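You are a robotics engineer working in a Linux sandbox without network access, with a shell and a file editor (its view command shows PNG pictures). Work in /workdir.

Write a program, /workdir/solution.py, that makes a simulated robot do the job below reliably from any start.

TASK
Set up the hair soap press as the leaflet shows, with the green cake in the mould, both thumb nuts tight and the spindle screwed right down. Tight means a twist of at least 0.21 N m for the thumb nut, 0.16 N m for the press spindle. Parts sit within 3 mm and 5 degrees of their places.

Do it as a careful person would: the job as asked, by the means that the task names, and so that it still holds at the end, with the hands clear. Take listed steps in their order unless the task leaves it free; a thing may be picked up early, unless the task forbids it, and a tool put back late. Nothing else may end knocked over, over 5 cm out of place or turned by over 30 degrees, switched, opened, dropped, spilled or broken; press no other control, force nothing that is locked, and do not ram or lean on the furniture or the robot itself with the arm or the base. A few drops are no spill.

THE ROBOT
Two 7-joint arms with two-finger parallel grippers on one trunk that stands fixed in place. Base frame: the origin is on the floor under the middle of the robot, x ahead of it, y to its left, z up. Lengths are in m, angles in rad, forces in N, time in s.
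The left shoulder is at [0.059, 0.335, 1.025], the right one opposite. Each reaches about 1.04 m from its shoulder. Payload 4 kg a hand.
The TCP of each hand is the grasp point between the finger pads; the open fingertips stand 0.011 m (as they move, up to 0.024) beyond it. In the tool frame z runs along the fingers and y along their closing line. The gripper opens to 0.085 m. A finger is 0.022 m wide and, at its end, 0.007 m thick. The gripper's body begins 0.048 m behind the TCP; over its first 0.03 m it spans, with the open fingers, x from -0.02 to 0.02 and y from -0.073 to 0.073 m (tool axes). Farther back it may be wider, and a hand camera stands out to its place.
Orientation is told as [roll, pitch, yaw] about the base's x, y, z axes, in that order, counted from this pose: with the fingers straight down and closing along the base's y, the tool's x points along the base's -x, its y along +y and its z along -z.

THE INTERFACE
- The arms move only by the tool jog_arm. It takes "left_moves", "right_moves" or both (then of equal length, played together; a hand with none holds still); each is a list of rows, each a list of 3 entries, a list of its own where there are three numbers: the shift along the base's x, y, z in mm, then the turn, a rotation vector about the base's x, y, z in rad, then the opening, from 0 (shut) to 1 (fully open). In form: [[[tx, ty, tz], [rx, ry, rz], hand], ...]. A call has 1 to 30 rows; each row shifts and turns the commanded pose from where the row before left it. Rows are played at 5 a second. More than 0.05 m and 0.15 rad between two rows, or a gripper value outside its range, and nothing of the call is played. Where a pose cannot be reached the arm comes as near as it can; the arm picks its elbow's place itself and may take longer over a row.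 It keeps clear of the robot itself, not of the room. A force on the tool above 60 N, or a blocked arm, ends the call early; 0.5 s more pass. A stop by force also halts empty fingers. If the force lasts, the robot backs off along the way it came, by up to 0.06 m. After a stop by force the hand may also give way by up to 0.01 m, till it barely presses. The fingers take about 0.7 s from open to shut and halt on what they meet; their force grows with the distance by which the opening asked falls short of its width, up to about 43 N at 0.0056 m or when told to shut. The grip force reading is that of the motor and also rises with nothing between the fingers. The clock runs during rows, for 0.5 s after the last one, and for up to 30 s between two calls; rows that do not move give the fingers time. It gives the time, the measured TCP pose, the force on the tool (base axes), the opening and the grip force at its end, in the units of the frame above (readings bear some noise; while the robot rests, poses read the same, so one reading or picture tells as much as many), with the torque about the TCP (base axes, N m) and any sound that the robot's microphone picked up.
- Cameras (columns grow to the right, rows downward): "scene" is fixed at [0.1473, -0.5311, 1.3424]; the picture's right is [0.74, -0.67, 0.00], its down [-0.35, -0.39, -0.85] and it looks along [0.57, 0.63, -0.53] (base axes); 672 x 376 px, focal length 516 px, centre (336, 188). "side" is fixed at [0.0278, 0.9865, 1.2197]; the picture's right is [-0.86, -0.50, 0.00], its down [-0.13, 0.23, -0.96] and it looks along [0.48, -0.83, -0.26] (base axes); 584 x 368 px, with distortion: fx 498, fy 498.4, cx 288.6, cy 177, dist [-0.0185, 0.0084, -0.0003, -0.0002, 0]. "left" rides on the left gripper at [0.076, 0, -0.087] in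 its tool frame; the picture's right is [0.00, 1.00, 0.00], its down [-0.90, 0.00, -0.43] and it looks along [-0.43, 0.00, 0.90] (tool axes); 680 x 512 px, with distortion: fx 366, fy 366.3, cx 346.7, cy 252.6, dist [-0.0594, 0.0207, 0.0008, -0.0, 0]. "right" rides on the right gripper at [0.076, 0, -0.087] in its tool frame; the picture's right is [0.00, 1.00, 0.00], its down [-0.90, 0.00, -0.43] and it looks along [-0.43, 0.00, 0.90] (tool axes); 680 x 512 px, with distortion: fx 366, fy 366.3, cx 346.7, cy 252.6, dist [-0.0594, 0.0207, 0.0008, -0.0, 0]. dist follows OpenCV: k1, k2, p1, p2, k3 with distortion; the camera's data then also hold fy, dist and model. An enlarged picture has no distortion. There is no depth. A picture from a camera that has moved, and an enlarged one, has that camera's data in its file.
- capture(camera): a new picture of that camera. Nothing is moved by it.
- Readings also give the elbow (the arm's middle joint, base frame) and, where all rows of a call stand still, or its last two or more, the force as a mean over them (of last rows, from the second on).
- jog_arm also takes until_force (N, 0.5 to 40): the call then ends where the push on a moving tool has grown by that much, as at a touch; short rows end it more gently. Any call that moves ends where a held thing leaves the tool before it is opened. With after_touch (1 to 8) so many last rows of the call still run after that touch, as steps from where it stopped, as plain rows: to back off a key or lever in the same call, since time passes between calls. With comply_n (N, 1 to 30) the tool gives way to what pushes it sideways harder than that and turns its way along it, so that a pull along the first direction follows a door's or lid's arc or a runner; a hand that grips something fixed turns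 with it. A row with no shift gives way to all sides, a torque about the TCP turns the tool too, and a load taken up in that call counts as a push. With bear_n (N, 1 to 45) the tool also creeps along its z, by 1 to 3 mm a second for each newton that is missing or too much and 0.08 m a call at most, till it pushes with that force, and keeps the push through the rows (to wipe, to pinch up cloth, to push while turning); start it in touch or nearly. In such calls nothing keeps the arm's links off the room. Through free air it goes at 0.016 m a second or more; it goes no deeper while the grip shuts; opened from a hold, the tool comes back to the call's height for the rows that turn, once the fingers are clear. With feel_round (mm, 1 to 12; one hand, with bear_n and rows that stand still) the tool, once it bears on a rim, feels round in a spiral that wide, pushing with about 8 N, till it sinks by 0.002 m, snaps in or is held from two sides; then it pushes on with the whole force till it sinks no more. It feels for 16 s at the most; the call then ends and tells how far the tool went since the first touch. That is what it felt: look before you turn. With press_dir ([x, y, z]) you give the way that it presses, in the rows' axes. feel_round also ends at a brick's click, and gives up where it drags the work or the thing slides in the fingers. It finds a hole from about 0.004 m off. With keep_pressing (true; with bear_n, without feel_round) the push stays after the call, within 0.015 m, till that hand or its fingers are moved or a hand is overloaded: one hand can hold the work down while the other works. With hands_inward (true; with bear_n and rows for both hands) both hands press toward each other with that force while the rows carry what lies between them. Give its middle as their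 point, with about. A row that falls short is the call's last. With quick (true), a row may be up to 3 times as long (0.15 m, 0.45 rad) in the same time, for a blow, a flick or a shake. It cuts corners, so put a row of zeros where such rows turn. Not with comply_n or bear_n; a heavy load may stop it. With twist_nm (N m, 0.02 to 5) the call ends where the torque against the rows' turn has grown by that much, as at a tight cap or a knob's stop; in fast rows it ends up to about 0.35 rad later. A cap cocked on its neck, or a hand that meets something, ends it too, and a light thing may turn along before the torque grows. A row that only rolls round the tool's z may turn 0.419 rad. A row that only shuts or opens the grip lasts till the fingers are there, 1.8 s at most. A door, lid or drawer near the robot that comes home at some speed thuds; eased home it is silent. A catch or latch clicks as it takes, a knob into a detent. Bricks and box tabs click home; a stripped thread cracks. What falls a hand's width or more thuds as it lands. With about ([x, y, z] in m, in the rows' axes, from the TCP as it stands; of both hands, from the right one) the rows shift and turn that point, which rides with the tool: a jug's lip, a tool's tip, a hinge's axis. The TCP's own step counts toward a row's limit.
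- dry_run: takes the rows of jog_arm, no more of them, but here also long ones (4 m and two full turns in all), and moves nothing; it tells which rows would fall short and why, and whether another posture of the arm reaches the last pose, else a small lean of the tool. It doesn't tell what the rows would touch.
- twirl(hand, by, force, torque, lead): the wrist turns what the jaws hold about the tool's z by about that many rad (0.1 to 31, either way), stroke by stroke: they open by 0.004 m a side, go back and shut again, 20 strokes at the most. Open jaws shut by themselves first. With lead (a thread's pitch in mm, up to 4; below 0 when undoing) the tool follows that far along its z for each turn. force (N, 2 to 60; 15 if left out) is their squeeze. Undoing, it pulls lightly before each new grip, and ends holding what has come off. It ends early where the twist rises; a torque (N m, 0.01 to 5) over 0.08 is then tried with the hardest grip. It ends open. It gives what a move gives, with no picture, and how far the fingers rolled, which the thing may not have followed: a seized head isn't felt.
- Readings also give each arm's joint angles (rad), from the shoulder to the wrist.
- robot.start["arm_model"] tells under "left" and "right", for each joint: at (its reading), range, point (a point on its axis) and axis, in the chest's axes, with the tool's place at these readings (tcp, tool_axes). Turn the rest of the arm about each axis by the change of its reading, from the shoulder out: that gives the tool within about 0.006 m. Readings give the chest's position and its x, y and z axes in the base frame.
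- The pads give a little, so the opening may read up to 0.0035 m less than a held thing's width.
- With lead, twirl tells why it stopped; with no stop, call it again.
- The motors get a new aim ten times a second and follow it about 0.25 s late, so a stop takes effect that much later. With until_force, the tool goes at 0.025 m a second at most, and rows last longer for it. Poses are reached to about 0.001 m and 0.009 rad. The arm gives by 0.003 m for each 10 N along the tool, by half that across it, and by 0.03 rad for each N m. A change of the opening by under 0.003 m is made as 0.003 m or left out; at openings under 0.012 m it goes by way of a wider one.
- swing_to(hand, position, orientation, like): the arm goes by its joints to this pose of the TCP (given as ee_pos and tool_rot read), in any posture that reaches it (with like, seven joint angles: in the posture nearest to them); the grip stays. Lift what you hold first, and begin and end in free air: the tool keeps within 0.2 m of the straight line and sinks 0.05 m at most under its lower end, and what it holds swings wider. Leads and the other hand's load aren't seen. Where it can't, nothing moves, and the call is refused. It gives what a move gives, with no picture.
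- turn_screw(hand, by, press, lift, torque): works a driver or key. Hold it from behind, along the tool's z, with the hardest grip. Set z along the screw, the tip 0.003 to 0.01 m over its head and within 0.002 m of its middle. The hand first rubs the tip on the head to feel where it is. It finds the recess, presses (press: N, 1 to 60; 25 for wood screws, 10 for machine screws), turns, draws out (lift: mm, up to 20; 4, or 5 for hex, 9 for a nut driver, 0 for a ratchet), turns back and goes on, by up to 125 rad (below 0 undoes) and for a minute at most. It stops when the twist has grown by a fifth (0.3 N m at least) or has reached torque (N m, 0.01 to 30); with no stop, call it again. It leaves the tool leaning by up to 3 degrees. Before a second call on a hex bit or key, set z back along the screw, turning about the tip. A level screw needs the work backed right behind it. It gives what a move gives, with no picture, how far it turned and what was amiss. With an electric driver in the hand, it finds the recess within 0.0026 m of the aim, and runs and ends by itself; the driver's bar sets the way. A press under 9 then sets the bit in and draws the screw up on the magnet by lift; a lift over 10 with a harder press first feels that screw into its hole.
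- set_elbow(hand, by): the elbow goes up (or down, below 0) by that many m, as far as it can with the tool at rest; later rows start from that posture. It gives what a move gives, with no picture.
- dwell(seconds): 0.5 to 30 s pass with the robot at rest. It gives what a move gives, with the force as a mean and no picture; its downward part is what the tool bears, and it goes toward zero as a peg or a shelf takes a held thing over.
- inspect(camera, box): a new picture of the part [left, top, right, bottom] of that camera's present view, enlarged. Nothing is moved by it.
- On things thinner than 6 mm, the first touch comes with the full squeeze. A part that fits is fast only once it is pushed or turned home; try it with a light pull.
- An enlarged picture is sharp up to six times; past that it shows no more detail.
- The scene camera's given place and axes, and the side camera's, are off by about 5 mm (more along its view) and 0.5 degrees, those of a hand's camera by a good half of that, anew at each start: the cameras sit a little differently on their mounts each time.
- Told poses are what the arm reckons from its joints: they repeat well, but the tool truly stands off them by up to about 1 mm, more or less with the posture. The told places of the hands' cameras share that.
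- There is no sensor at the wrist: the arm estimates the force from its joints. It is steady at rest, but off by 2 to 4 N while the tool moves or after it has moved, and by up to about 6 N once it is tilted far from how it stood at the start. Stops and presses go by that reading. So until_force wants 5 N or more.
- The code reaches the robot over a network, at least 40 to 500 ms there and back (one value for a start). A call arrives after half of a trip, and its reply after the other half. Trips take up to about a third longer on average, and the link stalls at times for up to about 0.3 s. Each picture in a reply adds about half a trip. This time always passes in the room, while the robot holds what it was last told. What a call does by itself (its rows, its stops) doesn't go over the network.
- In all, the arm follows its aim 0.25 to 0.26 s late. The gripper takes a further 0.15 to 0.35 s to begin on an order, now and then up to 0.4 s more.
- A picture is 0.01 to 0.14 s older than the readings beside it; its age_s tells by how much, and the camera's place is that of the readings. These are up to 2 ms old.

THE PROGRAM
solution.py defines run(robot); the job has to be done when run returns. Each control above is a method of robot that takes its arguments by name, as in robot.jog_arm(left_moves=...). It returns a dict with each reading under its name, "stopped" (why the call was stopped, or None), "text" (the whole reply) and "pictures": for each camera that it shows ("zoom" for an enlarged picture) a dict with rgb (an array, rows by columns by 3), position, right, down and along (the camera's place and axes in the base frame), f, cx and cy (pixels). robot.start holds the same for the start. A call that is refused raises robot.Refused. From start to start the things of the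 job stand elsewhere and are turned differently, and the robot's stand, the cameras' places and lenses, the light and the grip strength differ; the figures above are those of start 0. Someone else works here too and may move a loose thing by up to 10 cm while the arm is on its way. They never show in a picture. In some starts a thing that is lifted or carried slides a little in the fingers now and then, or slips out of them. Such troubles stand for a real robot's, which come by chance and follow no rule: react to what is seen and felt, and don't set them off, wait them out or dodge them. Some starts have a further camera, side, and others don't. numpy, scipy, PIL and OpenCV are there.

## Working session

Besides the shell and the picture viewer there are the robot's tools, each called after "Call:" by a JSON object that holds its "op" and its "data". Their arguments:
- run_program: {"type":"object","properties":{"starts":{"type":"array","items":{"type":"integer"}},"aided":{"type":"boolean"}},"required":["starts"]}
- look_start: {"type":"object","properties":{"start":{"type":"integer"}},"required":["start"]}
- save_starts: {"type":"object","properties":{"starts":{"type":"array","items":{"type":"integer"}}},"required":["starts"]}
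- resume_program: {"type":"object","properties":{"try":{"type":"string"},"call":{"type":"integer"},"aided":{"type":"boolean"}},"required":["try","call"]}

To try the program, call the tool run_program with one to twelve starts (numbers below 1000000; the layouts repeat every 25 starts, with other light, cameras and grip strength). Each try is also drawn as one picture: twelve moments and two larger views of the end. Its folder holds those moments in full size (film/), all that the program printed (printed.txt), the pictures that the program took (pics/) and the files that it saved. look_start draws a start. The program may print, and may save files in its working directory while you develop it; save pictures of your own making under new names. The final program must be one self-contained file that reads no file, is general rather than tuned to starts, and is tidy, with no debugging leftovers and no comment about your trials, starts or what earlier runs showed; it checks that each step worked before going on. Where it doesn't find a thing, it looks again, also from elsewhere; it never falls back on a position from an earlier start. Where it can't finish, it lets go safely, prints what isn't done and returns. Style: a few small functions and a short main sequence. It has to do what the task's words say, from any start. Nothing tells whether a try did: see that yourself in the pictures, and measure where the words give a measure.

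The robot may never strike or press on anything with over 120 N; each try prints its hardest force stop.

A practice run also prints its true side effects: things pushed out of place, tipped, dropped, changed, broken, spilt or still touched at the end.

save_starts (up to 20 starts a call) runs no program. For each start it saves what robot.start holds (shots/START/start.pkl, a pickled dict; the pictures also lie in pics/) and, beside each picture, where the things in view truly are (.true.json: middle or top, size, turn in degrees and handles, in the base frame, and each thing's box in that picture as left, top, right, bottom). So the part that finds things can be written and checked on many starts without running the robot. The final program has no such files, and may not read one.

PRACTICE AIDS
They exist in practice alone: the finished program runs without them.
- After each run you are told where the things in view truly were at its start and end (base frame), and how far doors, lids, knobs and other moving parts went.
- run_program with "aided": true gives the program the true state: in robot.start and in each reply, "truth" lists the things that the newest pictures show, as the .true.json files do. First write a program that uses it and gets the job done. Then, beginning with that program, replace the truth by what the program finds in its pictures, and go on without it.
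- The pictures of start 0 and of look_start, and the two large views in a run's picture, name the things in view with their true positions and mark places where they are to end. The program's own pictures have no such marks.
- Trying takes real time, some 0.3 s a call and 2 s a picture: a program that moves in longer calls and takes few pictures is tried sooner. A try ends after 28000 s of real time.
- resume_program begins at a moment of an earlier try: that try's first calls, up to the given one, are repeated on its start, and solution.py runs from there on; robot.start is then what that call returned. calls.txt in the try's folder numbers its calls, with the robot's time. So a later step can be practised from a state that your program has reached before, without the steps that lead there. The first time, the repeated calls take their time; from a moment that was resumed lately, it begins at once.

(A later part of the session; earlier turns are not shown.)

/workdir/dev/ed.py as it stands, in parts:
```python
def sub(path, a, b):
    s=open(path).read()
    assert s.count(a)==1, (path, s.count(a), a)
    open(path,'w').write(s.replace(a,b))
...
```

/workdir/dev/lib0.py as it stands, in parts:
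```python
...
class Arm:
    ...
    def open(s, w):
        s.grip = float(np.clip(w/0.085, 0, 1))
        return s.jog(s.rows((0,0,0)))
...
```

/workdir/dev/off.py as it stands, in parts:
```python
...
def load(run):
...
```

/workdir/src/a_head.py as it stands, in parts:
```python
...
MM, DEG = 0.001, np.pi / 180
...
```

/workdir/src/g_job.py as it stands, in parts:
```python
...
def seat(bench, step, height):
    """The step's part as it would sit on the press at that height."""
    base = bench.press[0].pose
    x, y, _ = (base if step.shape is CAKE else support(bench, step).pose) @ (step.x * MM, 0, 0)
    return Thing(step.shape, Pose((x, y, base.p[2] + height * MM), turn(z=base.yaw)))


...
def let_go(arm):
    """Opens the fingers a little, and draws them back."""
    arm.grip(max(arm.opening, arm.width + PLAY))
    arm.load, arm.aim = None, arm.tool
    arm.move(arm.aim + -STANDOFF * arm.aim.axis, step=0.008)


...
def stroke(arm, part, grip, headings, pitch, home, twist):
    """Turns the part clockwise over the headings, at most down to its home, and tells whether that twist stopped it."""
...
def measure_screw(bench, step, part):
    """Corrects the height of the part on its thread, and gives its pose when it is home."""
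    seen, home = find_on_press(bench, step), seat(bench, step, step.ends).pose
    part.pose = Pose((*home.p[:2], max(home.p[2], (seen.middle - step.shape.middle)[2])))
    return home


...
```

```bash
cd /workdir; cat src/f_bench.py src/g_job.py
```

```text
# ---------------------------------------------------------------- the bench

LOOSE = (BRIDGE, DIE, PISTON, CAKE, RING, NUT, NUT, STAND, SPINDLE, BAR, CARTON)
LOOKOUTS = (((0.45, 0.2, 45), (0.60, 0.17, 25.5)), ((0.48, 0.33, 38), (0.57, 0.14, 30)))


def block_out(views, thing):
    for view in views:
        view.screens = []
        view.block_out(*(thing.points + 2.5 * MM * corner for corner in grid(*[(-1, 1)] * 3)))


class Bench:
    """The robot's arms, and what is known of the furniture, the loose things and the press with its seated parts."""

    def __init__(self, robot):
        self.arms, self.troubles = [Arm(robot, side) for side in ("left", "right")], (Trouble, robot.Refused)
        self.furniture, self.loose, self.press, self.surveys = [], [], [], 0
        self.gauge = None  # the arm whose camera measured the press last
        self.way, self.failures = None, Counter()  # the (arm, grip) in use, and how often each has failed

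    @property
    def ceiling(self):
        """A height that clears all that stands on the board."""
        return max((thing.points[:, 2].max() for thing in self.loose + self.press), default=0.9) + 0.018

    def near(self, part):
        return [thing for thing in self.furniture + self.loose + self.press
                if thing is not part and thing.gaps(part.middle[None])[0] < 0.2]

    def neighbours(self, part):
        return [thing for thing in self.loose if thing is not part and thing.gaps(part.middle[None])[0] < 0.05]

    def lying(self, shape):
        return [thing for thing in self.loose if thing.shape is shape]

    def nearer(self, thing):
        return self.arms[int(thing.middle[1] < 0)]

    def park(self, arm):
        pose = Pose((0.52, arm.sign * 0.5, 1.03), hand_axes(arm.sign * 20 * DEG, 0))
        if norm(arm.tool.p - pose.p) > 0.02:
            arm.swing(pose, self.ceiling)

    def lookout(self, arm, x, y, lean):
        R = hand_axes(0, lean * DEG)
        return Pose((x, arm.sign * y, 1.13) - R @ CAMERA.p, R)

    def overview(self, arm, x, y, lean):
        arm.swing(self.lookout(arm, x, y, lean), self.ceiling)
        view = arm.view((10, 8, 670, 504))
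        view.block_out_hand(arm.tool, arm.width)
        view.block_out(grid((0.3, TABLE_EDGE + 0.005), (-0.8, 0.8), [TABLE_TOP]))
        return view

    def find(self, views, shape):
        """The best fit (score, pose) of the shape on the board or beside it."""
        step = 5 * MM if shape.mark is None else 3 * MM
        places = grid(np.arange(TABLE_EDGE + 0.01, 0.88, step), np.arange(-0.48, 0.48, step), [TABLE_TOP + 0.0045])
        places[:, 1] += self.furniture[0].pose.p[1]
        for thing in self.loose + self.press:
            if thing.shape in (BASE, STAND) and thing.shape is not shape:
                places[thing.gaps(places + UP * 0.008) < 0] += UP * thing.shape.block[2]
        rise, depth = (0.024, 0.008) if shape is SPINDLE else (shape.middle[2], 0.004)
        return best(search(views, shape, place + UP * rise, (0.012, 0.012, depth))
                    for place in likely_places(views, shape, places, 3))

    def survey(self):
        """Looks over the bench with both hands, each time from elsewhere, and finds all things anew."""
        views = [self.overview(arm, *lookout) for lookout in LOOKOUTS[self.surveys % 2] for arm in self.arms]
        self.surveys, self.loose = self.surveys + 1, []
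        keep("survey", views)  # dev
        if not self.furniture:
            board = locate(views, BOARD, np.array([0.78, 0, 0.75]), BOARD.turns, (0.06, 0.25, 0), 8 * MM)[1]
            board.p[2] = TABLE_TOP
            self.furniture = [Thing(BOARD, board), Thing(TABLE, Pose((0.94, 0, TABLE_TOP - TABLE.height))),
                              Thing(LEAFLET, board @ Pose((0.065, 0, 0), turn(y=15 * DEG)) @ Pose((0.06, 0, 0)))]
        for view in views:
            view.block_out(self.furniture[2].pose @ grid([-0.06], (-0.22, 0.22), (-0.02, 0.29)))
        score, pose = best([self.find(views, BASE)] + [settle(views, BASE, base.pose) for base in self.press[:1]])
        log("survey", Thing(BASE, pose), score)  # dev
        self.press, self.gauge = self.press or [Thing(BASE, pose)], None
        self.move_press(pose @ Pose(R=turn(z=np.pi * (pose.R[:, 0] @ self.press[0].pose.R[:, 0] < 0))))
        missing = list(LOOSE)
        for part in self.press[1:]:
            missing.remove(part.shape)
            block_out(views, part)
        for shape in missing:
            score, pose = self.find(views, shape)
            log("survey", Thing(shape, pose), score)  # dev
            if score > 0.7 * shape.sure:
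                self.loose.append(Thing(shape, pose))
                if shape is not STAND:
                    block_out(views, self.loose[-1])

    def close_views(self, arm, point, radius):
        """Pictures of the point from two sides, which change with each survey."""
        self.park(self.arms[arm is self.arms[0]])
        lean, views = np.interp(norm((point - arm.shoulder)[:2]), (0.5, 0.8, 1.0), (0, 28, 50)), []
        for aside, more in ((12, 24), (-8, 0)) if self.surveys % 2 else ((-20, 24), (15, 5)):
            heading = arm.bearing(point) + arm.sign * aside * DEG
            tool = aimed(point, max(0.25, 2.6 * radius), heading, (lean + more) * DEG)
            arm.travel(arm.raised(tool, self.ceiling), self.ceiling)
            views.append(arm.look(point, radius))
        return views

    def measure(self, arm, part):
        """Looks closely at a loose part, and corrects its pose and those of its neighbours."""
        views = self.close_views(arm, part.middle, part.shape.radius / 2 + 0.06)
        keep("measure", views)  # dev
        for thing in [part] + self.neighbours(part):
            score, pose = search(views, thing.shape, thing.middle, (0.02, 0.02, 0.012), thing.pose.R)
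            log("measure" if thing is part else "  neighbour", Thing(thing.shape, pose), score)  # dev
            if score > thing.shape.sure:
                thing.pose = pose
            elif thing is part:
                show(views[1], part)  # dev
                raise Trouble(f"the {part.shape.name} is not where it was")

    def move_press(self, pose):
        shift = pose @ self.press[0].pose.inv
        for part in self.press:
            part.pose = shift @ part.pose

    def measure_press(self, arm, *expected):
        """Looks closely at the press, which may also bear the expected parts, and corrects its pose."""
        base = self.press[0]
        views = self.close_views(arm, base.pose @ (0, 0, 0.05), 0.105)
        keep("press", views)  # dev
        for view in views:
            view.screens = self.press[1:] + list(expected)
        score, pose = locate(views, BASE, base.middle, [base.pose.R], (0.012, 0.012, 0), 2 * MM)
        log("base", Thing(BASE, pose), score, base)  # dev
        if score < 0.25:
            show(views[1], base)  # dev
            raise Trouble("the press is not where it was")
        self.move_press(pose)
        self.gauge = arm
        return views


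# ---------------------------------------------------------------- the job

# A part is centred at x (mm) of the one it goes on. Heights of its underside, in mm over the base's: where it first
# enters, where the hand lets go, where it then rests, and where it ends. A thread has a pitch (mm) and a twist (N m).
Step = namedtuple("Step", "shape on x enters let_go rests ends pitch twist", defaults=(0, 0))
STEPS = (Step(DIE, BASE, 0, 14, 9, 9, 9),
         Step(RING, DIE, 0, 27, 17, 17, 17),
         Step(CAKE, RING, 0, 61, 51, 27, 27),
         Step(PISTON, RING, 0, 61, 49, 49, 49),
         Step(BRIDGE, BASE, 0, 108, 85, 85, 85),
         Step(NUT, BASE, POST, 108, 106.5, 106.5, 99, 1.25, 0.21),
         Step(NUT, BASE, -POST, 108, 106.5, 106.5, 99, 1.25, 0.21),
         Step(SPINDLE, BRIDGE, 0, 99, 91.5, 91, 81, 1.75, 0.16))


def support(bench, step):
    return next(part for part in bench.press if part.shape is step.on)


def seat(bench, step, height):
    """The step's part as it would sit on the press at that height."""
    base = bench.press[0].pose
    x, y, _ = (base if step.shape is CAKE else support(bench, step).pose) @ (step.x * MM, 0, 0)
    return Thing(step.shape, Pose((x, y, base.p[2] + height * MM), turn(z=base.yaw)))


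def sight_part(bench, arm, part):
    """Sees that the part still lies before the fingers, corrects its pose, and gives the correction."""
    view = arm.look(part.middle, part.shape.radius + 0.01)
    view.screens = bench.neighbours(part) + bench.press
    score, pose = slide(view, part)
    log("again %.2f" % tinted([view], part.shape, pose)[0], Thing(part.shape, pose), score, part)  # dev
    show(view, Thing(part.shape, pose))  # dev
    keep("again", [view])  # dev
    if score * (0.4 + 0.6 * tinted([view], part.shape, pose)[0]) < 0.55 * part.shape.sure:
        raise Trouble(f"the {part.shape.name} has been moved")
    shift = (pose @ part.shape.middle - part.middle) * (score > 0.45)
    part.pose += shift
    return shift


def pick(bench, part, step):
    """Takes the part up with the arm that does it best."""
    seated, nearer = seat(bench, step, step.let_go), bench.nearer(part)
    bench.measure(nearer, part)
    arm, grip, take = plan_carry(bench, bench.arms, part, seated)
    if arm is not nearer:
        bench.measure(arm, part)
        arm, grip, take = plan_carry(bench, [arm], part, seated)
    if arm is not bench.gauge:
        bench.measure_press(arm)
    arm.opening, bench.way = grip.width + PLAY, (arm, grip)
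    arm.travel(take + -STANDOFF * take.axis, bench.ceiling)
    take = take + sight_part(bench, arm, part)
    arm.move(take, step=0.004, until_force=7)
    arm.close(grip, part)
    note("width", arm.width, "tool error", (arm.tool.p - take.p) / MM, "grip", DEV["last"][arm.side + "_grasp_force"])  # dev
    arm.load, arm.taken_at = Thing(part.shape, take.inv @ part.pose + (arm.tool.inv @ take.p) * (1, 0, 1)), arm.aim
    bench.loose.remove(part)
    arm.move(arm.aim + UP * 0.03, step=0.008)
    return arm, grip


def let_go(arm):
    """Opens the fingers a little, and draws them back."""
    arm.grip(max(arm.opening, arm.width + PLAY))
    arm.load, arm.aim = None, arm.tool
    arm.move(arm.aim + -STANDOFF * arm.aim.axis, step=0.008)


def sight_load(arm):
    """Corrects the pose of the load, which may have slid or swung between the pads."""
    shape, held = arm.load.shape, arm.tool @ arm.load.pose
    view = arm.look(held @ shape.middle, shape.radius + 0.012, at_load=True)
    keep("load", [view])  # dev
    score, pose = settle([view], shape, held, 2 * MM)
    swings = [turn(*angle * DEG * arm.tool.R[:, 1]) @ held.R for angle in range(-30, 31, 6)]
    score, pose = best([(score + 0.05, pose), locate([view], shape, held @ shape.middle, swings, (0.01,) * 3, 2 * MM)])
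    load_log("load", arm, score, Thing(shape, arm.tool.inv @ pose))  # dev
    show(view, Thing(shape, pose))  # dev
    if score < 0.8 * shape.sure:
        raise Trouble(f"the {shape.name} is not well in the hand")
    arm.load.pose = arm.tool.inv @ pose


def sight_seat(bench, arm, step):
    """Corrects the pose of the press by what the camera shows past the load."""
    part = support(bench, step)
    view = arm.look(seat(bench, step, step.enters).pose.p, step.shape.radius + 0.008)
    view.screens = bench.press[1:]
    score, pose = slide(view, part)
    log("near", Thing(part.shape, pose), score, part)  # dev
    show(view, Thing(part.shape, pose))  # dev
    keep("near", [view])  # dev
    if score < 0.35:
        raise Trouble("the press has been moved")
    bench.move_press(pose @ part.pose.inv @ bench.press[0].pose)


def line_up(bench, arm, grip, step):
    """Holds the load upright beside its place, looks at both, and gives the tool pose that seats it."""
    def put():
        cost, tool = easiest(bench, arm, seat(bench, step, step.let_go + 3), arm.load.pose.inv, grip.width)
        note("put cost %.2f" % cost, arm.unfold(tool)[3:] / DEG)  # dev
        if cost == np.inf:
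            raise Trouble(f"the place of the {step.shape.name} is out of reach")
        return tool + UP * -3 * MM

    for _ in range(3):
        tool = put()
        ahead = (tool.R[:, 0] * np.sign(tool.R[2, 0] + 0.02) + tool.axis) * (1, 1, 0)
        beside = tool + -ahead / norm(ahead) * (2 * step.shape.breadth + 0.01)
        arm.travel(arm.raised(beside, bench.ceiling), bench.ceiling)
        sight_load(arm)
        if (arm.tool @ arm.load.pose).tilt < DEG:
            break
    if step.shape is not SPINDLE:  # its knob hides the hole
        sight_seat(bench, arm, step)
    return put()


def insert(bench, arm, grip, step):
    """Brings the load over its place, lowers it till it sits, and lets go."""
    for _ in range(3):
        put = line_up(bench, arm, grip, step)
        above = put + UP * (step.enters - step.let_go + 6) * MM
        arm.travel(above, bench.ceiling)
        arm.lower(put.p[2] - MM, 6)
        note("PUT", bool(DEV["last"].get("stopped")), (arm.tool.p - put.p) / MM, arm.force)  # dev
        if arm.tool.p[2] - put.p[2] > 3 * MM:
            arm.feel_down()
            note("FELT", (arm.tool.p - put.p) / MM, arm.force)  # dev
        if arm.tool.p[2] - put.p[2] < 3 * MM:
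            return let_go(arm)
        arm.move(arm.aim + UP * (above.p[2] - arm.aim.p[2]), step=0.004)
    raise Trouble(f"the {step.shape.name} does not go in")


def carry(bench, step):
    """Takes the nearest part of the step's kind to its place."""
    if not bench.lying(step.shape):
        raise Trouble(f"the {step.shape.name} was not found")
    place = seat(bench, step, step.rests).middle
    part = min(bench.lying(step.shape), key=lambda part: norm(part.middle - place))
    insert(bench, *pick(bench, part, step), step)
    return True


def find_on_press(bench, step):
    """The step's part as it lies at its place on the press, well or badly."""
    views = bench.measure_press(bench.gauge or bench.nearer(bench.press[0]), seat(bench, step, step.rests))
    wanted = seat(bench, step, (step.rests + step.ends) / 2)
    spins = yaws(3, 60 * DEG) if step.shape is SPINDLE else [wanted.pose.R]
    score, pose = locate(views, step.shape, wanted.middle, spins, (0.004, 0.004, 0.006), 2 * MM)
    if score < 0.55:
        turns = [tilt @ spin for tilt in LEANING for spin in spins]
        askew = locate(views, step.shape, wanted.middle + UP * 0.02, turns, (0.012, 0.012, 0.02), 4 * MM)
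        score, pose = best([(score, pose), askew])
    log("ON PRESS", Thing(step.shape, pose), score, bench.press[0])  # dev
    show(views[1], Thing(step.shape, pose))  # dev
    if score < step.shape.sure or pose.p[2] < seat(bench, step, step.ends - 6).pose.p[2]:
        raise Trouble(f"the {step.shape.name} is not on the press")
    return Thing(step.shape, pose)


def free_hands(bench):
    """Sets what a hand still holds back where it was taken, and opens the fingers."""
    for arm in bench.arms:
        if arm.opening < WIDEST:
            arm.grip(arm.opening)
            with suppress(*bench.troubles):
                if arm.load and arm.width > 0.015:
                    with suppress(*bench.troubles):
                        arm.travel(arm.taken_at + UP * 0.015, bench.ceiling)
                    arm.lower(arm.taken_at.p[2] - 2 * MM, 6)
                let_go(arm)


def attempt(bench, action, *arguments):
    """The action's result; after trouble None, with the hands free again."""
    try:
        return action(bench, *arguments)
    except bench.troubles as trouble:
        print(f"Trouble: {trouble}.")
        bench.failures[bench.way] += 1
        bench.way = None
        free_hands(bench)


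def mount(bench, step):
    """Gets the step's part into its place, and counts it to the press."""
    for _ in range(6):
        placed = attempt(bench, carry, step)
        part, wanted = attempt(bench, find_on_press, step), seat(bench, step, step.rests)
        if part:
            off = part.middle - wanted.middle
            if norm(off[:2]) < 4 * MM and off[2] < 3 * MM and part.pose.tilt < 5 * DEG:
                return bench.press.append(Thing(step.shape, wanted.pose + off * (1, 1, 0)))
        if not (placed and part):
            attempt(bench, Bench.survey)
        if part and (placed or not bench.lying(step.shape)):
            bench.loose.append(part)
    raise Trouble(f"the {step.shape.name} is not in its place")


def stroke(arm, part, grip, headings, pitch, home, twist):
    """Turns the part clockwise over the headings, at most down to its home, and tells whether that twist stopped it."""
    def tool(heading):
        height = max(part.pose.p[2] - (headings[0] - heading) / (2 * np.pi) * pitch * MM, home.p[2])
        return Pose((*home.p[:2], height), turn(z=heading)) @ grip.pose

    def heading():
        return headings[0] + wrap((arm.aim @ grip.pose.inv).yaw - headings[0] + 1.5) - 1.5

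    def arc(end):
        return [tool(k) for k in np.linspace(heading(), end, int(abs(end - heading()) / (7.5 * DEG)) + 2)[1:]]

    arm.follow(arc(headings[0]))
    arm.close(grip, part)
    stopped = arm.play(arc(headings[1]), twist_nm=twist)
    note("  stroke %.0f stop %d at %.2f z %.1f" % ((headings[0] - heading()) / DEG, stopped, twist, (part.pose.p[2] - home.p[2]) / MM), arm.force)  # dev
    part.pose = Pose((tool(heading()) @ grip.pose.inv).p)
    arm.grip(grip.width + PLAY)
    return stopped


def measure_screw(bench, step, part):
    """Corrects the height of the part on its thread, and gives its pose when it is home."""
    seen, home = find_on_press(bench, step), seat(bench, step, step.ends).pose
    part.pose = Pose((*home.p[:2], max(home.p[2], (seen.middle - step.shape.middle)[2])))
    return home


def screw_down(bench, step):
    """Turns the last part till it is home and goes no further, and tries whether it holds the twist."""
    part = bench.press[-1]
    arm, grip, headings = plan_strokes(bench, part, seat(bench, step, step.ends).pose)
    bench.gauge, bench.way = arm, (arm, grip)
    home = measure_screw(bench, step, part)
    start = Pose(part.pose.p, turn(z=headings[0])) @ grip.pose
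    arm.opening = grip.width + PLAY
    arm.travel(start + -STANDOFF * start.axis, bench.ceiling)
    arm.move(start, step=0.004, until_force=7)
    turns, stops = (part.pose.p[2] - home.p[2]) / (step.pitch * MM) + 2, 0
    for _ in range(round(2 * np.pi * turns / (headings[0] - headings[1]))):
        stops += stroke(arm, part, grip, headings, step.pitch, home, 2 * step.twist + 0.05)
        if stops == 3:
            break
    tight = all(stroke(arm, part, grip, headings[0] - np.array([0, 50 * DEG]), step.pitch, home, step.twist + 0.03)
                for _ in range(2))
    let_go(arm)
    home = measure_screw(bench, step, part)
    return tight and part.pose.p[2] - home.p[2] < 2.2 * MM


def tighten(bench, step):
    for _ in range(5):
        tight = attempt(bench, screw_down, step)
        if tight:
            return
        if tight is None:
            attempt(bench, Bench.survey)
    raise Trouble(f"the {step.shape.name} is not tight")


def prepare(bench):
    for arm in bench.arms:
        arm.swing(bench.lookout(arm, *LOOKOUTS[0][0]), bench.ceiling)
        arm.calibrate()
    bench.survey()


def run(robot):
    robot = Spy(robot)  # dev
    bench, to_do = Bench(robot), list(STEPS)
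    DEV["bench"] = bench  # dev
    try:
        prepare(bench)
        for step in STEPS:
            checkpoint(bench, robot)  # dev
            mount(bench, step)
            if step.pitch:
                checkpoint(bench, robot, "t")  # dev
                tighten(bench, step)
            to_do.remove(step)
    except bench.troubles as trouble:
        print(f"Stopped: {trouble}. Not done: {', '.join(step.shape.name for step in to_do)}.")
    for arm in bench.arms:
        attempt(bench, Bench.park, arm)
    checkpoint(bench, robot)  # dev
```

```bash
cd /workdir; cat dev/hooks.py dev/build.sh dev/sum.sh dev/ed.py dev/off.py dev/r1.py dev/r3.py
```

```text
# ---------------------------------------------------------------- dev hooks
import pickle, time
np.set_printoptions(precision=2, suppress=True, linewidth=200)
DEV = dict(truth={}, n=0, last=None, leaf=1.0)
def note(*a):
    print(*a)
def truth_near(shape, c):
    T = DEV["truth"].get(shape.name, [])
    return min(T, key=lambda t: norm(c - t["centre"])) if T else None
def log(tag, thing, score=0, rel=None):
    s = ""
    c = thing.pose @ (UP * thing.shape.height / 2)
    t = truth_near(thing.shape, c)
    if t:
        s = " err %s tilt %d" % (np.round((c - t["centre"]) / MM, 1), t["tilt"])
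    if rel is not None:
        s += " rel %s yaw %.2f" % (np.round((rel.pose.inv @ thing.pose.p) / MM, 1), (rel.pose.inv @ thing.pose).yaw / DEG)
    print(tag, thing.shape.name, "%.2f" % score, np.round(c / MM).astype(int), "tilt %.1f" % (thing.pose.tilt / DEG) + s)
def load_log(tag, arm, score, seen):
    held = arm.load
    c = arm.tool @ held.pose @ (UP * held.shape.height / 2)
    t = truth_near(held.shape, c)
    s = " TRUE %s tilt %d vs %.1f" % (arm.tool.R.T @ (t["centre"] - c) / MM, t["tilt"], (arm.tool @ held.pose).tilt / DEG) if t else ""
    print("load", tag, "%.2f" % score, "shift", (seen.middle - held.middle) / MM, "tilt", np.cross(held.pose.axis, seen.pose.axis) / DEG, "width", arm.width, s)
def true_height(arm, part):
    return ""
def truths():
    b = np.array(DEV['truth']['press base'][0]['centre'])
    print('TRUE', {n.split()[-1]: [np.round((np.array(t['centre']) - b) / MM, 1).tolist() + [t['tilt']] for t in T] for n, T in DEV['truth'].items() if norm((np.array(T[0]['centre']) - b)[:2]) < 0.08})
def work(bench, robot, first, mounted=False):
    for step in STEPS[first:]:
        if not mounted:
            checkpoint(bench, robot); mount(bench, step)
        mounted = False
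        if step.pitch:
            checkpoint(bench, robot, "t"); tighten(bench, step)
    for arm in bench.arms: bench.park(arm)
    checkpoint(bench, robot)
def watch(arm, poses):
    b = DEV.get("bench")
    if b and b.furniture:
        pts = np.vstack([hand_points(0.04), arm.load.points]) if arm.load else hand_points(0.04)
        g = min(b.furniture[2].gaps(p @ pts).min() for p in poses[::2])
        if g < 0.015: print("   !! leaflet gap %.0f" % (g / MM))
def show(view, *things):
    im = np.clip(view.rgb * (0.6 + 0.4 * view.free[..., None]), 0, 255).astype(np.uint8)
    for t in things:
        for a in view.outline(t.shape, t.pose)[1]:
            cv2.circle(im, tuple(int(k) for k in np.clip(np.round(a * 16), -1e6, 1e6)), 18, (255, 0, 255), -1, cv2.LINE_AA, 4)
    cv2.imwrite("v%03d_%s.jpg" % (DEV["n"], things[0].shape.name.split()[-1]), im[..., ::-1]); DEV["n"] += 1
class Spy:
    def __init__(self, robot):
        self._r = robot; self.start = robot.start; self.Refused = robot.Refused; self.calls = 0; self._note(robot.start); self.t0 = time.time()
    def _note(self, r):
        if "left_force" in r: DEV["last"] = r
        new = {}
        for t in r.get("truth", []):
            if "centre" in t: new.setdefault(t["name"], []).append(t)
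        DEV["truth"].update(new)
    def __getattr__(self, name):
        f = getattr(self._r, name)
        def call(**k):
            try:
                r = f(**k)
            except self.Refused as e:
                print("   [REFUSED %s]" % name, str(e)[:300]); raise
            self.calls += 1; self._note(r)
            if r.get("stopped") and "as much as was asked" not in str(r["stopped"]): print("   [stop %d]" % self.calls, str(r["stopped"])[:250])
            for line in r["text"].split("\n"):
                if any(w in line.lower() for w in ("sound", "heard", "short", "click", "thud", "crack")) and name != "dry_run": print("   [%d %s]" % (self.calls, name), line[:250])
            for s in ("left", "right"):
                if name in ("jog_arm", "swing_to") and (s + "_moves" in k or k.get("hand") == s):
                    j = np.array(r[s + "_joint angles"]); lim = np.array([3.054, 2.199, 3.054, 2.53, 3.054, 2.042, 3.054])
                    if (abs(j) > lim - 0.15).any() or abs(r[s + "_elbow"][1]) < 0.05 or r[s + "_elbow"][2] < 1.0 or (name == "swing_to" and DEV.get("joints")):
                        print("   [%d joints %s]" % (self.calls, s), j, "elbow", r[s + "_elbow"])
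            return r
        return call
def checkpoint(bench, robot, tag=''):
    print("=== checkpoint", str(len(bench.press)) + tag, "calls", robot.calls, "time", DEV["last"]["time"], "real %.0f cpu %.0f" % (time.time() - robot.t0, time.process_time()))
    if "press base" in DEV["truth"] and len(bench.press) in (5, 9): truths()
    enc = lambda ts: [(t.shape.name, t.pose.p, t.pose.R) for t in ts]
    pickle.dump(dict(f=enc(bench.furniture), l=enc(bench.loose), p=enc(bench.press), arms=[(a.shoulder, a.camera.p, a.camera.R, a.opening) for a in bench.arms]), open("state%d%s.pkl" % (len(bench.press), tag), "wb"))
def resumed(robot, path):
    st = pickle.load(open(path, "rb"))
    if "arm_model" not in robot.start:
        robot.start["arm_model"] = {s: {"point": [0, a[0] - robot.start["chest position"]]} for s, a in zip(("left", "right"), st["arms"])}
    robot = Spy(robot)
    bench = Bench(robot); DEV["bench"] = bench
    S = {s.name: s for s in globals().values() if isinstance(s, Shape)}
    dec = lambda ts: [Thing(S[n], Pose(p, R)) for n, p, R in ts]
    bench.furniture, bench.loose, bench.press = dec(st["f"]), dec(st["l"]), dec(st["p"])
    bench.surveys = 1
    for a, s in zip(bench.arms, st["arms"]): a.camera = Pose(s[1], s[2]); a.opening = s[3]
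    return bench, robot
def keep(tag, views):
    pickle.dump([dict(rgb=cv2.imencode(".png", np.clip(v.rgb, 0, 255).round().astype(np.uint8))[1], free=cv2.imencode(".png", v.free)[1], p=v.camera.p, R=v.camera.R, f=v.f, centre=v.centre) for v in views] + [dict(DEV["truth"])], open("k%03d_%s.pkl" % (DEV["n"], tag), "wb")); DEV["n"] += 1
#!/bin/bash
cd /workdir; cat src/[a-z]_*.py "$@" > solution.py; python3 -c "import ast;ast.parse(open('solution.py').read())" && wc -l solution.py
#!/bin/bash
# short digest of runs
for d in "$@"; do echo "#### $d"; awk '
/^  stroke/ {s=s" "$2($4==1?"!":""); next}
/the torque grew/ {next}
/joints/ {j++; if (j<3) print substr($0,1,130); next}
/^base|^survey|^put cost|neighbour|^calibrated|^measure|^again|^near|^width|^load|^PUT|^ON PRESS/ {if (ENVIRON["V"]) {if (s) print "strokes"s; s=""; print substr($0,1,130)}; next}
{if (s) print "strokes"s; s=""; print substr($0,1,($1=="TRUE"?330:150))}' /workdir/runs/$d/printed.txt; done
def sub(path, a, b):
    s=open(path).read()
    assert s.count(a)==1, (path, s.count(a), a)
    open(path,'w').write(s.replace(a,b))
A,B,C,D,E,F,G=('/workdir/src/'+n+'.py' for n in ('a_head','b_shapes','c_vision','d_arm','e_plan','f_bench','g_job'))
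H='/workdir/dev/hooks.py'
import pickle,time,glob,sys
exec(''.join(l for f in sorted(glob.glob('/workdir/src/[a-g]_*.py')) for l in open(f) if not l.rstrip().endswith('# dev')))
np.set_printoptions(precision=2, suppress=True, linewidth=170)
def kept(path):
    *vs,truth=pickle.load(open(path,'rb')); out=[]
    for d in vs:
        v=View.__new__(View); v.camera=Pose(d['p'],d['R']); v.f,v.centre=d['f'],d['centre']
        v.rgb=cv2.imdecode(d['rgb'],1).astype(np.float32); v.free=cv2.imdecode(d['free'],0); v.usual=np.median(v.rgb[...,1]); v.fields={}; v.screens=[]
        out.append(v)
    return out,truth
def draw(v,shape,pose,im=None):
    if im is None: im=np.clip(v.rgb*(0.6+0.4*v.free[...,None]),0,255).astype(np.uint8)
    for a in v.outline(shape,pose)[1]: cv2.circle(im,tuple(int(k) for k in np.clip(np.round(a*16),-1e6,1e6)),18,(255,0,255),-1,cv2.LINE_AA,4)
    return im
def save(im,path): cv2.imwrite(path,im[...,::-1])
def load(run):
    d=pickle.load(open(f'/workdir/runs/{run}/data.pkl','rb'))
    for e in d['data']:
        p=e['pic']; p['rgb']=cv2.imdecode(p['rgb'],1)
        if 'dist' in p:
            K=np.array([[p['f'],0,p['cx']-.5],[0,p['fy'],p['cy']-.5],[0,0,1]]); K2=K.copy(); K2[1,1]=p['f']
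            p['rgb']=cv2.undistort(p['rgb'],K,np.array(p['dist']),None,K2)
    d['mount']={}; d['cal']={}
    for side in ('left','right'):
        E=[e for e in d['data'] if e['tag']=='finger' and e['side']==side]
        d['mount'][side]=finger_mount(E) if E else Pose()
    return d
def finger_mount(E):
    V=[View(e['pic'],Pose()) for e in E]; tool=Pose(E[0]['p'],E[0]['R']); cam=V[0].camera
    sc,seen=best(locate(V,PADS,tool@PADS.middle+cam.axis*dz,[tool.R],(6*MM,)*3,1.5*MM) for dz in (-.007,0,.007))
    return cam.inv@tool@seen.inv@cam
def view(d,e):
    v=View(e['pic'],d['mount'][e['side']]); v.block_out_hand(Pose(e['p'],e['R']),e['w']); return v

_run, _line_up = run, line_up
def run(robot):
    global line_up
    if robot.start["time"] < 1:
        return _run(robot)
    offs = [np.array([0.003, 0.003, 0])]
    line_up = lambda *a: _line_up(*a) + (offs.pop() if offs else 0)
    bench, robot = resumed(robot, "/workdir/runs/030_start0/state8.pkl")
    work(bench, robot, 7)

def run(robot):
    bench, robot = resumed(robot, "/workdir/runs/030_start0/state7t.pkl")
    arm = bench.arms[0]; arm.opening = 0.04
    grip = GRIPS[NUT][1]
    P = arm.tool @ grip.pose.inv
    print("start", P.p / MM, P.yaw / DEG, P.tilt / DEG, arm.width)
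    h = [P.yaw]
    y0 = [t["yaw"] for t in pickle.load(open(sorted(__import__("glob").glob("/workdir/runs/030_start0/k*_press.pkl"))[[i for i, f in enumerate(sorted(__import__("glob").glob("/workdir/runs/030_start0/k*_press.pkl"))) if any(t["centre"][2] > 0.8 for t in pickle.load(open(f, "rb"))[-1].get("thumb nut", []))][0]], "rb"))[-1]["thumb nut"] if t["centre"][2] > 0.8][0]
    def nut():
        t = [t for t in robot.capture(camera="left")["truth"] if t["name"] == "thumb nut" and t["centre"][2] > 0.8]
        return round(wrap((y0 - t[0]["yaw"]) * DEG) / DEG) if t else None
    def twist():
        return (arm.torque + np.cross(arm.tool.p - P.p, arm.force))[2]
    def go(by, row=6, **k):
        n = max(1, int(round(abs(by) / row)))
        s = arm.play([Pose(P.p, turn(z=h[0] + by * DEG * (i + 1) / n)) @ grip.pose for i in range(n)], **k)
        h[0] = (arm.aim @ grip.pose.inv).yaw
        return s
    arm.grip(0); print("nut", nut(), "twist %.2f" % twist(), DEV["last"]["left_grasp_force"])
    go(-35); print("35: nut", nut(), "twist %.2f" % twist())
    for tq in (0.06, 0.06, 0.06, 0.1, 0.1, 0.15, 0.15, 0.21, 0.21, 0.25, 0.3, 0.35, 0.4, 0.45, 0.5):
        h0 = h[0]; s = go(-30, 1, twist_nm=tq); a = twist()
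        n = nut(); arm.grip(0.036); b = twist(); arm.grip(0)
        print("tq %.2f stop %d turned %.1f twist %.2f open %.2f closed %.2f" % (tq, s, (h0 - h[0]) / DEG, a, b, twist()), "nut", n)
        if h[0] < P.yaw - 120 * DEG:
            arm.grip(0.04); go(100); arm.grip(0)
    arm.grip(0.04)
    print("undo")
    arm.grip(0)
    for tq in (0.1, 0.15, 0.21, 0.25, 0.3, 0.35, 0.4, 0.45):
        h0 = h[0]; s = go(15, 1, twist_nm=tq); a = twist()
        n = nut(); arm.grip(0.036); b = twist(); arm.grip(0)
        print("tq %.2f stop %d turned %.1f twist %.2f open %.2f closed %.2f" % (tq, s, (h0 - h[0]) / DEG, a, b, twist()), "nut", n)
```

```bash
cd /workdir/dev; cat > p1.py <<'EOF'
from ed import *
sub(G, 'seat(bench, step, step.ends - 6)', 'seat(bench, step, step.ends - 12)')
sub(G, '''    turns, stops = (part.pose.p[2] - home.p[2]) / (step.pitch * MM) + 2, 0
    for _ in range(round(2 * np.pi * turns / (headings[0] - headings[1]))):
        stops += stroke(arm, part, grip, headings, step.pitch, home, 2 * step.twist + 0.05)
        if stops == 3:
            break
    tight = all(stroke(arm, part, grip, headings[0] - np.array([0, 50 * DEG]), step.pitch, home, step.twist + 0.03)
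                for _ in range(2))
    let_go(arm)
    home = measure_screw(bench, step, part)
    return tight and part.pose.p[2] - home.p[2] < 2.2 * MM
''', '''    turns, stops = (part.pose.p[2] - home.p[2]) / (step.pitch * MM) + 5, 0
    for _ in range(round(2 * np.pi * turns / (headings[0] - headings[1]))):
        stops = stops + 1 if stroke(arm, part, grip, headings, step.pitch, home, step.twist + 0.2) else 0
        if stops == 3:
            break
    short = headings[0], headings[0] - 50 * DEG
    held = sum(stroke(arm, part, grip, short, step.pitch, home, step.twist) for _ in range(4))
    let_go(arm)
    home = measure_screw(bench, step, part)
    return held >= 2 and part.pose.p[2] - home.p[2] < 2.2 * MM
''')
EOF
PYTHONPATH=. python3 p1.py; cat t11.py; echo ------; cat t19.py; echo; python3 -c "
import pickle
d=pickle.load(open('spindle_poses.pkl','rb')); print(type(d), len(d)); print(d if len(str(d))<1500 else str(d)[:1500])"; ls ../runs; ls ../shots
```

```text
from off import *
import multiprocessing as mp
cv2.setNumThreads(1)
def one(path):
    views,truth=kept(path); t0=time.process_time()
    for v in views: v.block_out(grid((0.3, TABLE_EDGE + 0.005), (-0.8, 0.8), [TABLE_TOP]))
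    b=Bench.__new__(Bench); b.furniture,b.loose,b.press,b.surveys,b.gauge=[],[],[],0,None
    b.arms=[0,1]; it=iter(views); b.overview=lambda *a:next(it)
    seen=[]; f=b.find
    def find(views,shape):
        r=f(views,shape); seen.append((shape,)+tuple(r)); return r
    b.find=find; b.survey()
    out=path.split('/')[-2][4:]+' '+path.split('/')[-1][:4]+' %2.0fs '%(time.process_time()-t0)
    bd=truth.get('work board')
    out+='board %s '%np.round((b.furniture[0].pose.p-bd[0]['centre'])[:2]/MM)
    for shape,score,pose in seen:
        c=pose@(UP*shape.height/2); T=truth.get(shape.name,[])
        if not T: out+=' %s?'%shape.name[-4:]; continue
        t=min(T,key=lambda t:norm(c-t['centre'])); e=norm(c-t['centre'])/MM; dt=pose.tilt/DEG-t['tilt']
        out+=' %s %.2f'%(shape.name.split()[-1][:4],score)+('[%.0f@%d,%d]'%(e,c[0]/MM,c[1]/MM) if e>5 else '')+('<%.0f>'%dt if abs(dt)>8 else '')
    for i in (1,3):
        v=views[i]; save(np.clip(v.rgb*(0.4+0.6*v.free[...,None])+(1-v.free[...,None])*np.array([60,0,0]),0,255).astype(np.uint8),'/tmp/%s_%s_%d.png'%(path.split('/')[-2][4:],path.split('/')[-1][:4],i))
    return out
if __name__=='__main__':
    with mp.Pool(2) as p:
        for o in p.imap(one,sorted(glob.glob(sys.argv[1] if len(sys.argv)>1 else '/workdir/runs/025_*/k*_survey.pkl'))): print(o,flush=True)
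------
from off import *
import multiprocessing as mp
cv2.setNumThreads(1)
def black2(r,g,b,usual): return (g<0.33*usual)|((g<0.75*usual)&(g<1.2*np.maximum(r,b))&(r<1.25*b))
def mk(kind):
    rest=[circle(11,18),circle(11,23),circle(3.7,0.6)]
    bar=[(0,3.7,0.6,3),(0,5.6,3,18),(0,11,18,23),(0,6,23,38)]
    if kind=='a': e=[circle(19.5,38.5,count=30),circle(19.5,53.5,count=30)]; b=(0,20,39,53)
    if kind=='b': e=[circle(19.5,38.5,count=48),circle(19.5,53.5,count=48)]; b=(0,20,39,53)
    s=Shape("press spindle",e+rest,bar+[b],mark=(19,25),tint=black2,middle=46,sure=.24,turns=[np.eye(3)]+tipped(66*DEG,24)+tipped(90*DEG,24))
    s.spots=np.vstack([circle(16,z,count=8)[1:] for z in (41,51)])*MM
    return s
SM={k:mk(k) for k in 'ab'}
SPINDLE.tint=black2; SPINDLE.spots=SM['a'].spots
def search(views,middle,spread,kind):
    if kind=='old':
        score,pose=locate(views,SPINDLE,middle,SPINDLE.turns,spread,4*MM); s0=score
        turns=[turn(z=a*DEG)@pose.R@spin for a in (-8,0,8) for spin in yaws(6,60*DEG)]
        return s0,best([(score,pose),locate(views,SPINDLE,pose@SPINDLE.middle,turns,(0.006,)*3,2*MM)])
    s0,pose=locate(views,SM[kind],middle,SM[kind].turns,spread,4*MM)
    return s0,locate(views,SPINDLE,pose@SPINDLE.middle,[pose.R@spin for spin in yaws(6,60*DEG)],(0.004,)*3,2*MM)
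def one(path):
    views,truth=kept(path)
    if 'press spindle' not in truth: return
    t=truth['press spindle'][0]; c=np.array(t['centre'])
    if 'measure' in path and abs(views[1].project(c[None])[0][0]-(340,256)).max()>130: return
    if c[2]>0.8: return
    out=path[14:].replace('_start',' ').replace('.pkl','')+' tilt %2d '%t['tilt']; rng=np.random.default_rng(0)
    ms=[c+UP*0.019*np.cos(t['tilt']*DEG)+rng.normal(0,0.004,3) for k in range(2)]
    for kind in ('old','a','b'):
      out+='|'; t0=time.process_time()
      for m in ms:
        s0,(s,p)=search(views,m,(0.028,0.028,0.012),kind); e=norm(p@(UP*0.027)-c)/MM
        out+=' %.2f>%.2f %4.1f%s'%(s0,s,e,'!' if e>4 else ' ')
      out+=' %.0fs'%(time.process_time()-t0)
    return out
if __name__=='__main__':
    with mp.Pool(2) as p:
        for o in p.imap(one,sorted(glob.glob('/workdir/runs/0[23][018]_*/k*_measure.pkl'))+sorted(glob.glob('/workdir/runs/025_*/k*_survey.pkl'))+sorted(glob.glob('/workdir/runs/031_*/k*_survey.pkl'))):
            if o: print(o,flush=True)

<class 'list'> 9
[(array([ 0.71032232, -0.16476231,  0.75740201]), array([[-0.4677414 ,  0.58989181, -0.65821398],
       [-0.08976291, -0.77255223, -0.62857432],
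       [-0.87929552, -0.23492702,  0.41430507]])), (array([ 0.77266796, -0.25434134,  0.74831308]), array([[-0.34639236,  0.24827139, -0.90464006],
       [-0.31402644, -0.93939488, -0.13756689],
       [-0.88396817,  0.23642878,  0.40336299]])), (array([ 0.76283807, -0.12165981,  0.77489041]), array([[-1.98314238e-01, -3.37913848e-01, -9.20046572e-01],
       [-4.66445197e-01, -7.93041419e-01,  3.91808863e-01],
       [-8.62032680e-01,  5.06852581e-01, -3.46887138e-04]])), (array([ 0.77380172, -0.18131156,  0.77419448]), array([[-0.37180503, -0.62578889, -0.68567432],
       [-0.37854336, -0.5722208 ,  0.72750827],
       [-0.8476237 ,  0.5300487 , -0.02413365]])), (array([ 0.6907634 , -0.19488511,  0.75601471]), array([[-0.37777674,  0.1410034 , -0.91509714],
       [-0.29168648, -0.95613535, -0.02691077],
       [-0.87875123,  0.2567552 ,  0.40233448]])), (array([ 0.83026498, -0.17807721,  0.77515676]), array([[ 0.38235156,  0.66214437, -0.64449369],
       [-0.32002442, -0.5594287 , -0.76460702],
       [-0.8668285 ,  0.49860241, -0.00199607]])), (array([ 0.79325395, -0.24323631,  0.74818106]), array([[-0.29419196,  0.39268708, -0.87134835],
       [-0.36737122, -0.88811457, -0.27620808],
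       [-0.88232051,  0.23885011,  0.4055381 ]])), (array([ 0.74599432, -0.24859742,  0.75914249]), array([[ 9.99543604e-01, -3.02054818e-02, 
002_start0
003_start0
004_start3
005_start3
006_start0
006_start4
007_start8
008_start1
008_start11
008_start12
008_start3
008_start4
008_start5
008_start6
008_start9
009_start8
010_start8
011_start8
012_start8
013_start8
014_start8
015_start8
016_start8
017_start8
018_start8
019_start8
020_start1
020_start4
020_start7
020_start8
021_start8
022_start8
023_start8
024_start8
025_start25
025_start26
025_start27
025_start28
025_start29
025_start30
025_start31
025_start32
025_start34
025_start35
025_start36
025_start37
026_start0
026_start3
026_start8
027_start8
028_start3
028_start8
029_start3
030_start0
030_start1
030_start3
031_start0
032_start3
032_start4
032_start5
033_start0
0
1
10
11
12
2
3
4
5
6
7
8
9
```

```bash
cd /workdir; python3 - <<'EOF'
import pickle,glob
d=pickle.load(open('/workdir/runs/025_start28/k000_survey.pkl','rb'))[-1]
for k,v in d.items(): print(k, v)
EOF
ls runs/025_start28
```

```text
press base [{'name': 'press base', 'centre': [0.706, 0.02, 0.808], 'size': [0.184, 0.11, 0.108], 'yaw': -91.0, 'tilt': 0, 'foot_top_z': [0.754, 0.862]}]
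flower die [{'name': 'flower die', 'centre': [0.565, 0.211, 0.763], 'size': [0.059, 0.059, 0.018], 'yaw': 158.0, 'tilt': 0, 'foot_top_z': [0.754, 0.772]}]
mould ring [{'name': 'mould ring', 'centre': [0.713, 0.175, 0.776], 'size': [0.058, 0.058, 0.044], 'yaw': -91.0, 'tilt': 0, 'foot_top_z': [0.754, 0.798]}]
soap cake [{'name': 'soap cake', 'centre': [0.647, 0.216, 0.765], 'size': [0.045, 0.045, 0.022], 'yaw': -2.0, 'tilt': 0, 'foot_top_z': [0.754, 0.776]}]
press piston [{'name': 'press piston', 'centre': [0.751, 0.276, 0.769], 'size': [0.049, 0.049, 0.032], 'yaw': -109.0, 'tilt': 23, 'foot_top_z': [0.742, 0.795]}]
press bridge [{'name': 'press bridge', 'centre': [0.548, 0.016, 0.761], 'size': [0.172, 0.032, 0.014], 'yaw': -85.0, 'tilt': 0, 'foot_top_z': [0.754, 0.768]}]
thumb nut [{'name': 'thumb nut', 'centre': [0.539, -0.137, 0.761], 'size': [0.028, 0.028, 0.014], 'yaw': 124.0, 'tilt': 0, 'foot_top_z': [0.754, 0.768]}, {'name': 'thumb nut', 'centre': [0.657, -0.187, 0.761], 'size': [0.028, 0.028, 0.014], 'yaw': 72.0, 'tilt': 0, 'foot_top_z': [0.754, 0.768]}]
press spindle [{'name': 'press spindle', 'centre': [0.747, -0.258, 0.759], 'size': [0.042, 0.042, 0.054], 'yaw': -75.0, 'tilt': 66, 'foot_top_z': [0.725, 0.794]}]
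shampoo bar [{'name': 'shampoo bar', 'centre': [0.638, -0.29, 0.755], 'size': [0.04, 0.056, 0.02], 'yaw': -94.0, 'tilt': 0, 'foot_top_z': [0.745, 0.765]}]
work board [{'name': 'work board', 'centre': [0.771, 0.019, 0.749], 'size': [0.5, 0.53, 0.009], 'yaw': -91.0, 'tilt': 0, 'foot_top_z': [0.745, 0.754]}]
parts stand [{'name': 'parts stand', 'centre': [0.724, -0.16, 0.766], 'size': [0.07, 0.07, 0.025], 'yaw': -91.0, 'tilt': 0, 'foot_top_z': [0.754, 0.779]}]
green mailer left inner wall [{'name': 'green mailer left inner wall', 'centre': [0.658, -0.401, 0.746], 'handles': [[0.658, -0.377, 0.746]], 'moves': 'turns', 'axis': [1.0, 0.0, 0.0], 'pivot': [0.658, -0.432, 0.746], 'now': 0.0, 'shut_open': [90.0, 0.0]}]
green mailer left front ear [{'name': 'green mailer left front ear', 'centre': [0.572, -0.48, 0.746], 'handles': [[0.575, -0.46, 0.746]], 'moves': 'turns', 'axis': [1.0, 0.0, 0.0], 'pivot': [0.569, -0.505, 0.746], 'now': -0.0, 'shut_open': [90.0, 0.0]}]
hair oil carton [{'name': 'hair oil carton', 'centre': [0.758, -0.291, 0.756], 'size': [0.024, 0.072, 0.022], 'yaw': -84.0, 'tilt': 0, 'foot_top_z': [0.745, 0.767]}]
green mailer left wall top [{'name': 'green mailer left wall top', 'centre': [0.658, -0.435, 0.746], 'moves': 'turns', 'axis': [1.0, 0.0, 0.0], 'pivot': [0.658, -0.438, 0.746], 'now': 0.0, 'shut_open': [90.0, 0.0]}]
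green mailer left outer wall [{'name': 'green mailer left outer wall', 'centre': [0.658, -0.47, 0.746], 'moves': 'turns', 'axis': [1.0, 0.0, 0.0], 'pivot': [0.658, -0.501, 0.746], 'now': -0.0, 'shut_open': [90.0, 0.0]}]
calls.txt
film
film.png
k000_survey.pkl
k001_survey.pkl
pics
printed.txt
solution.py
```

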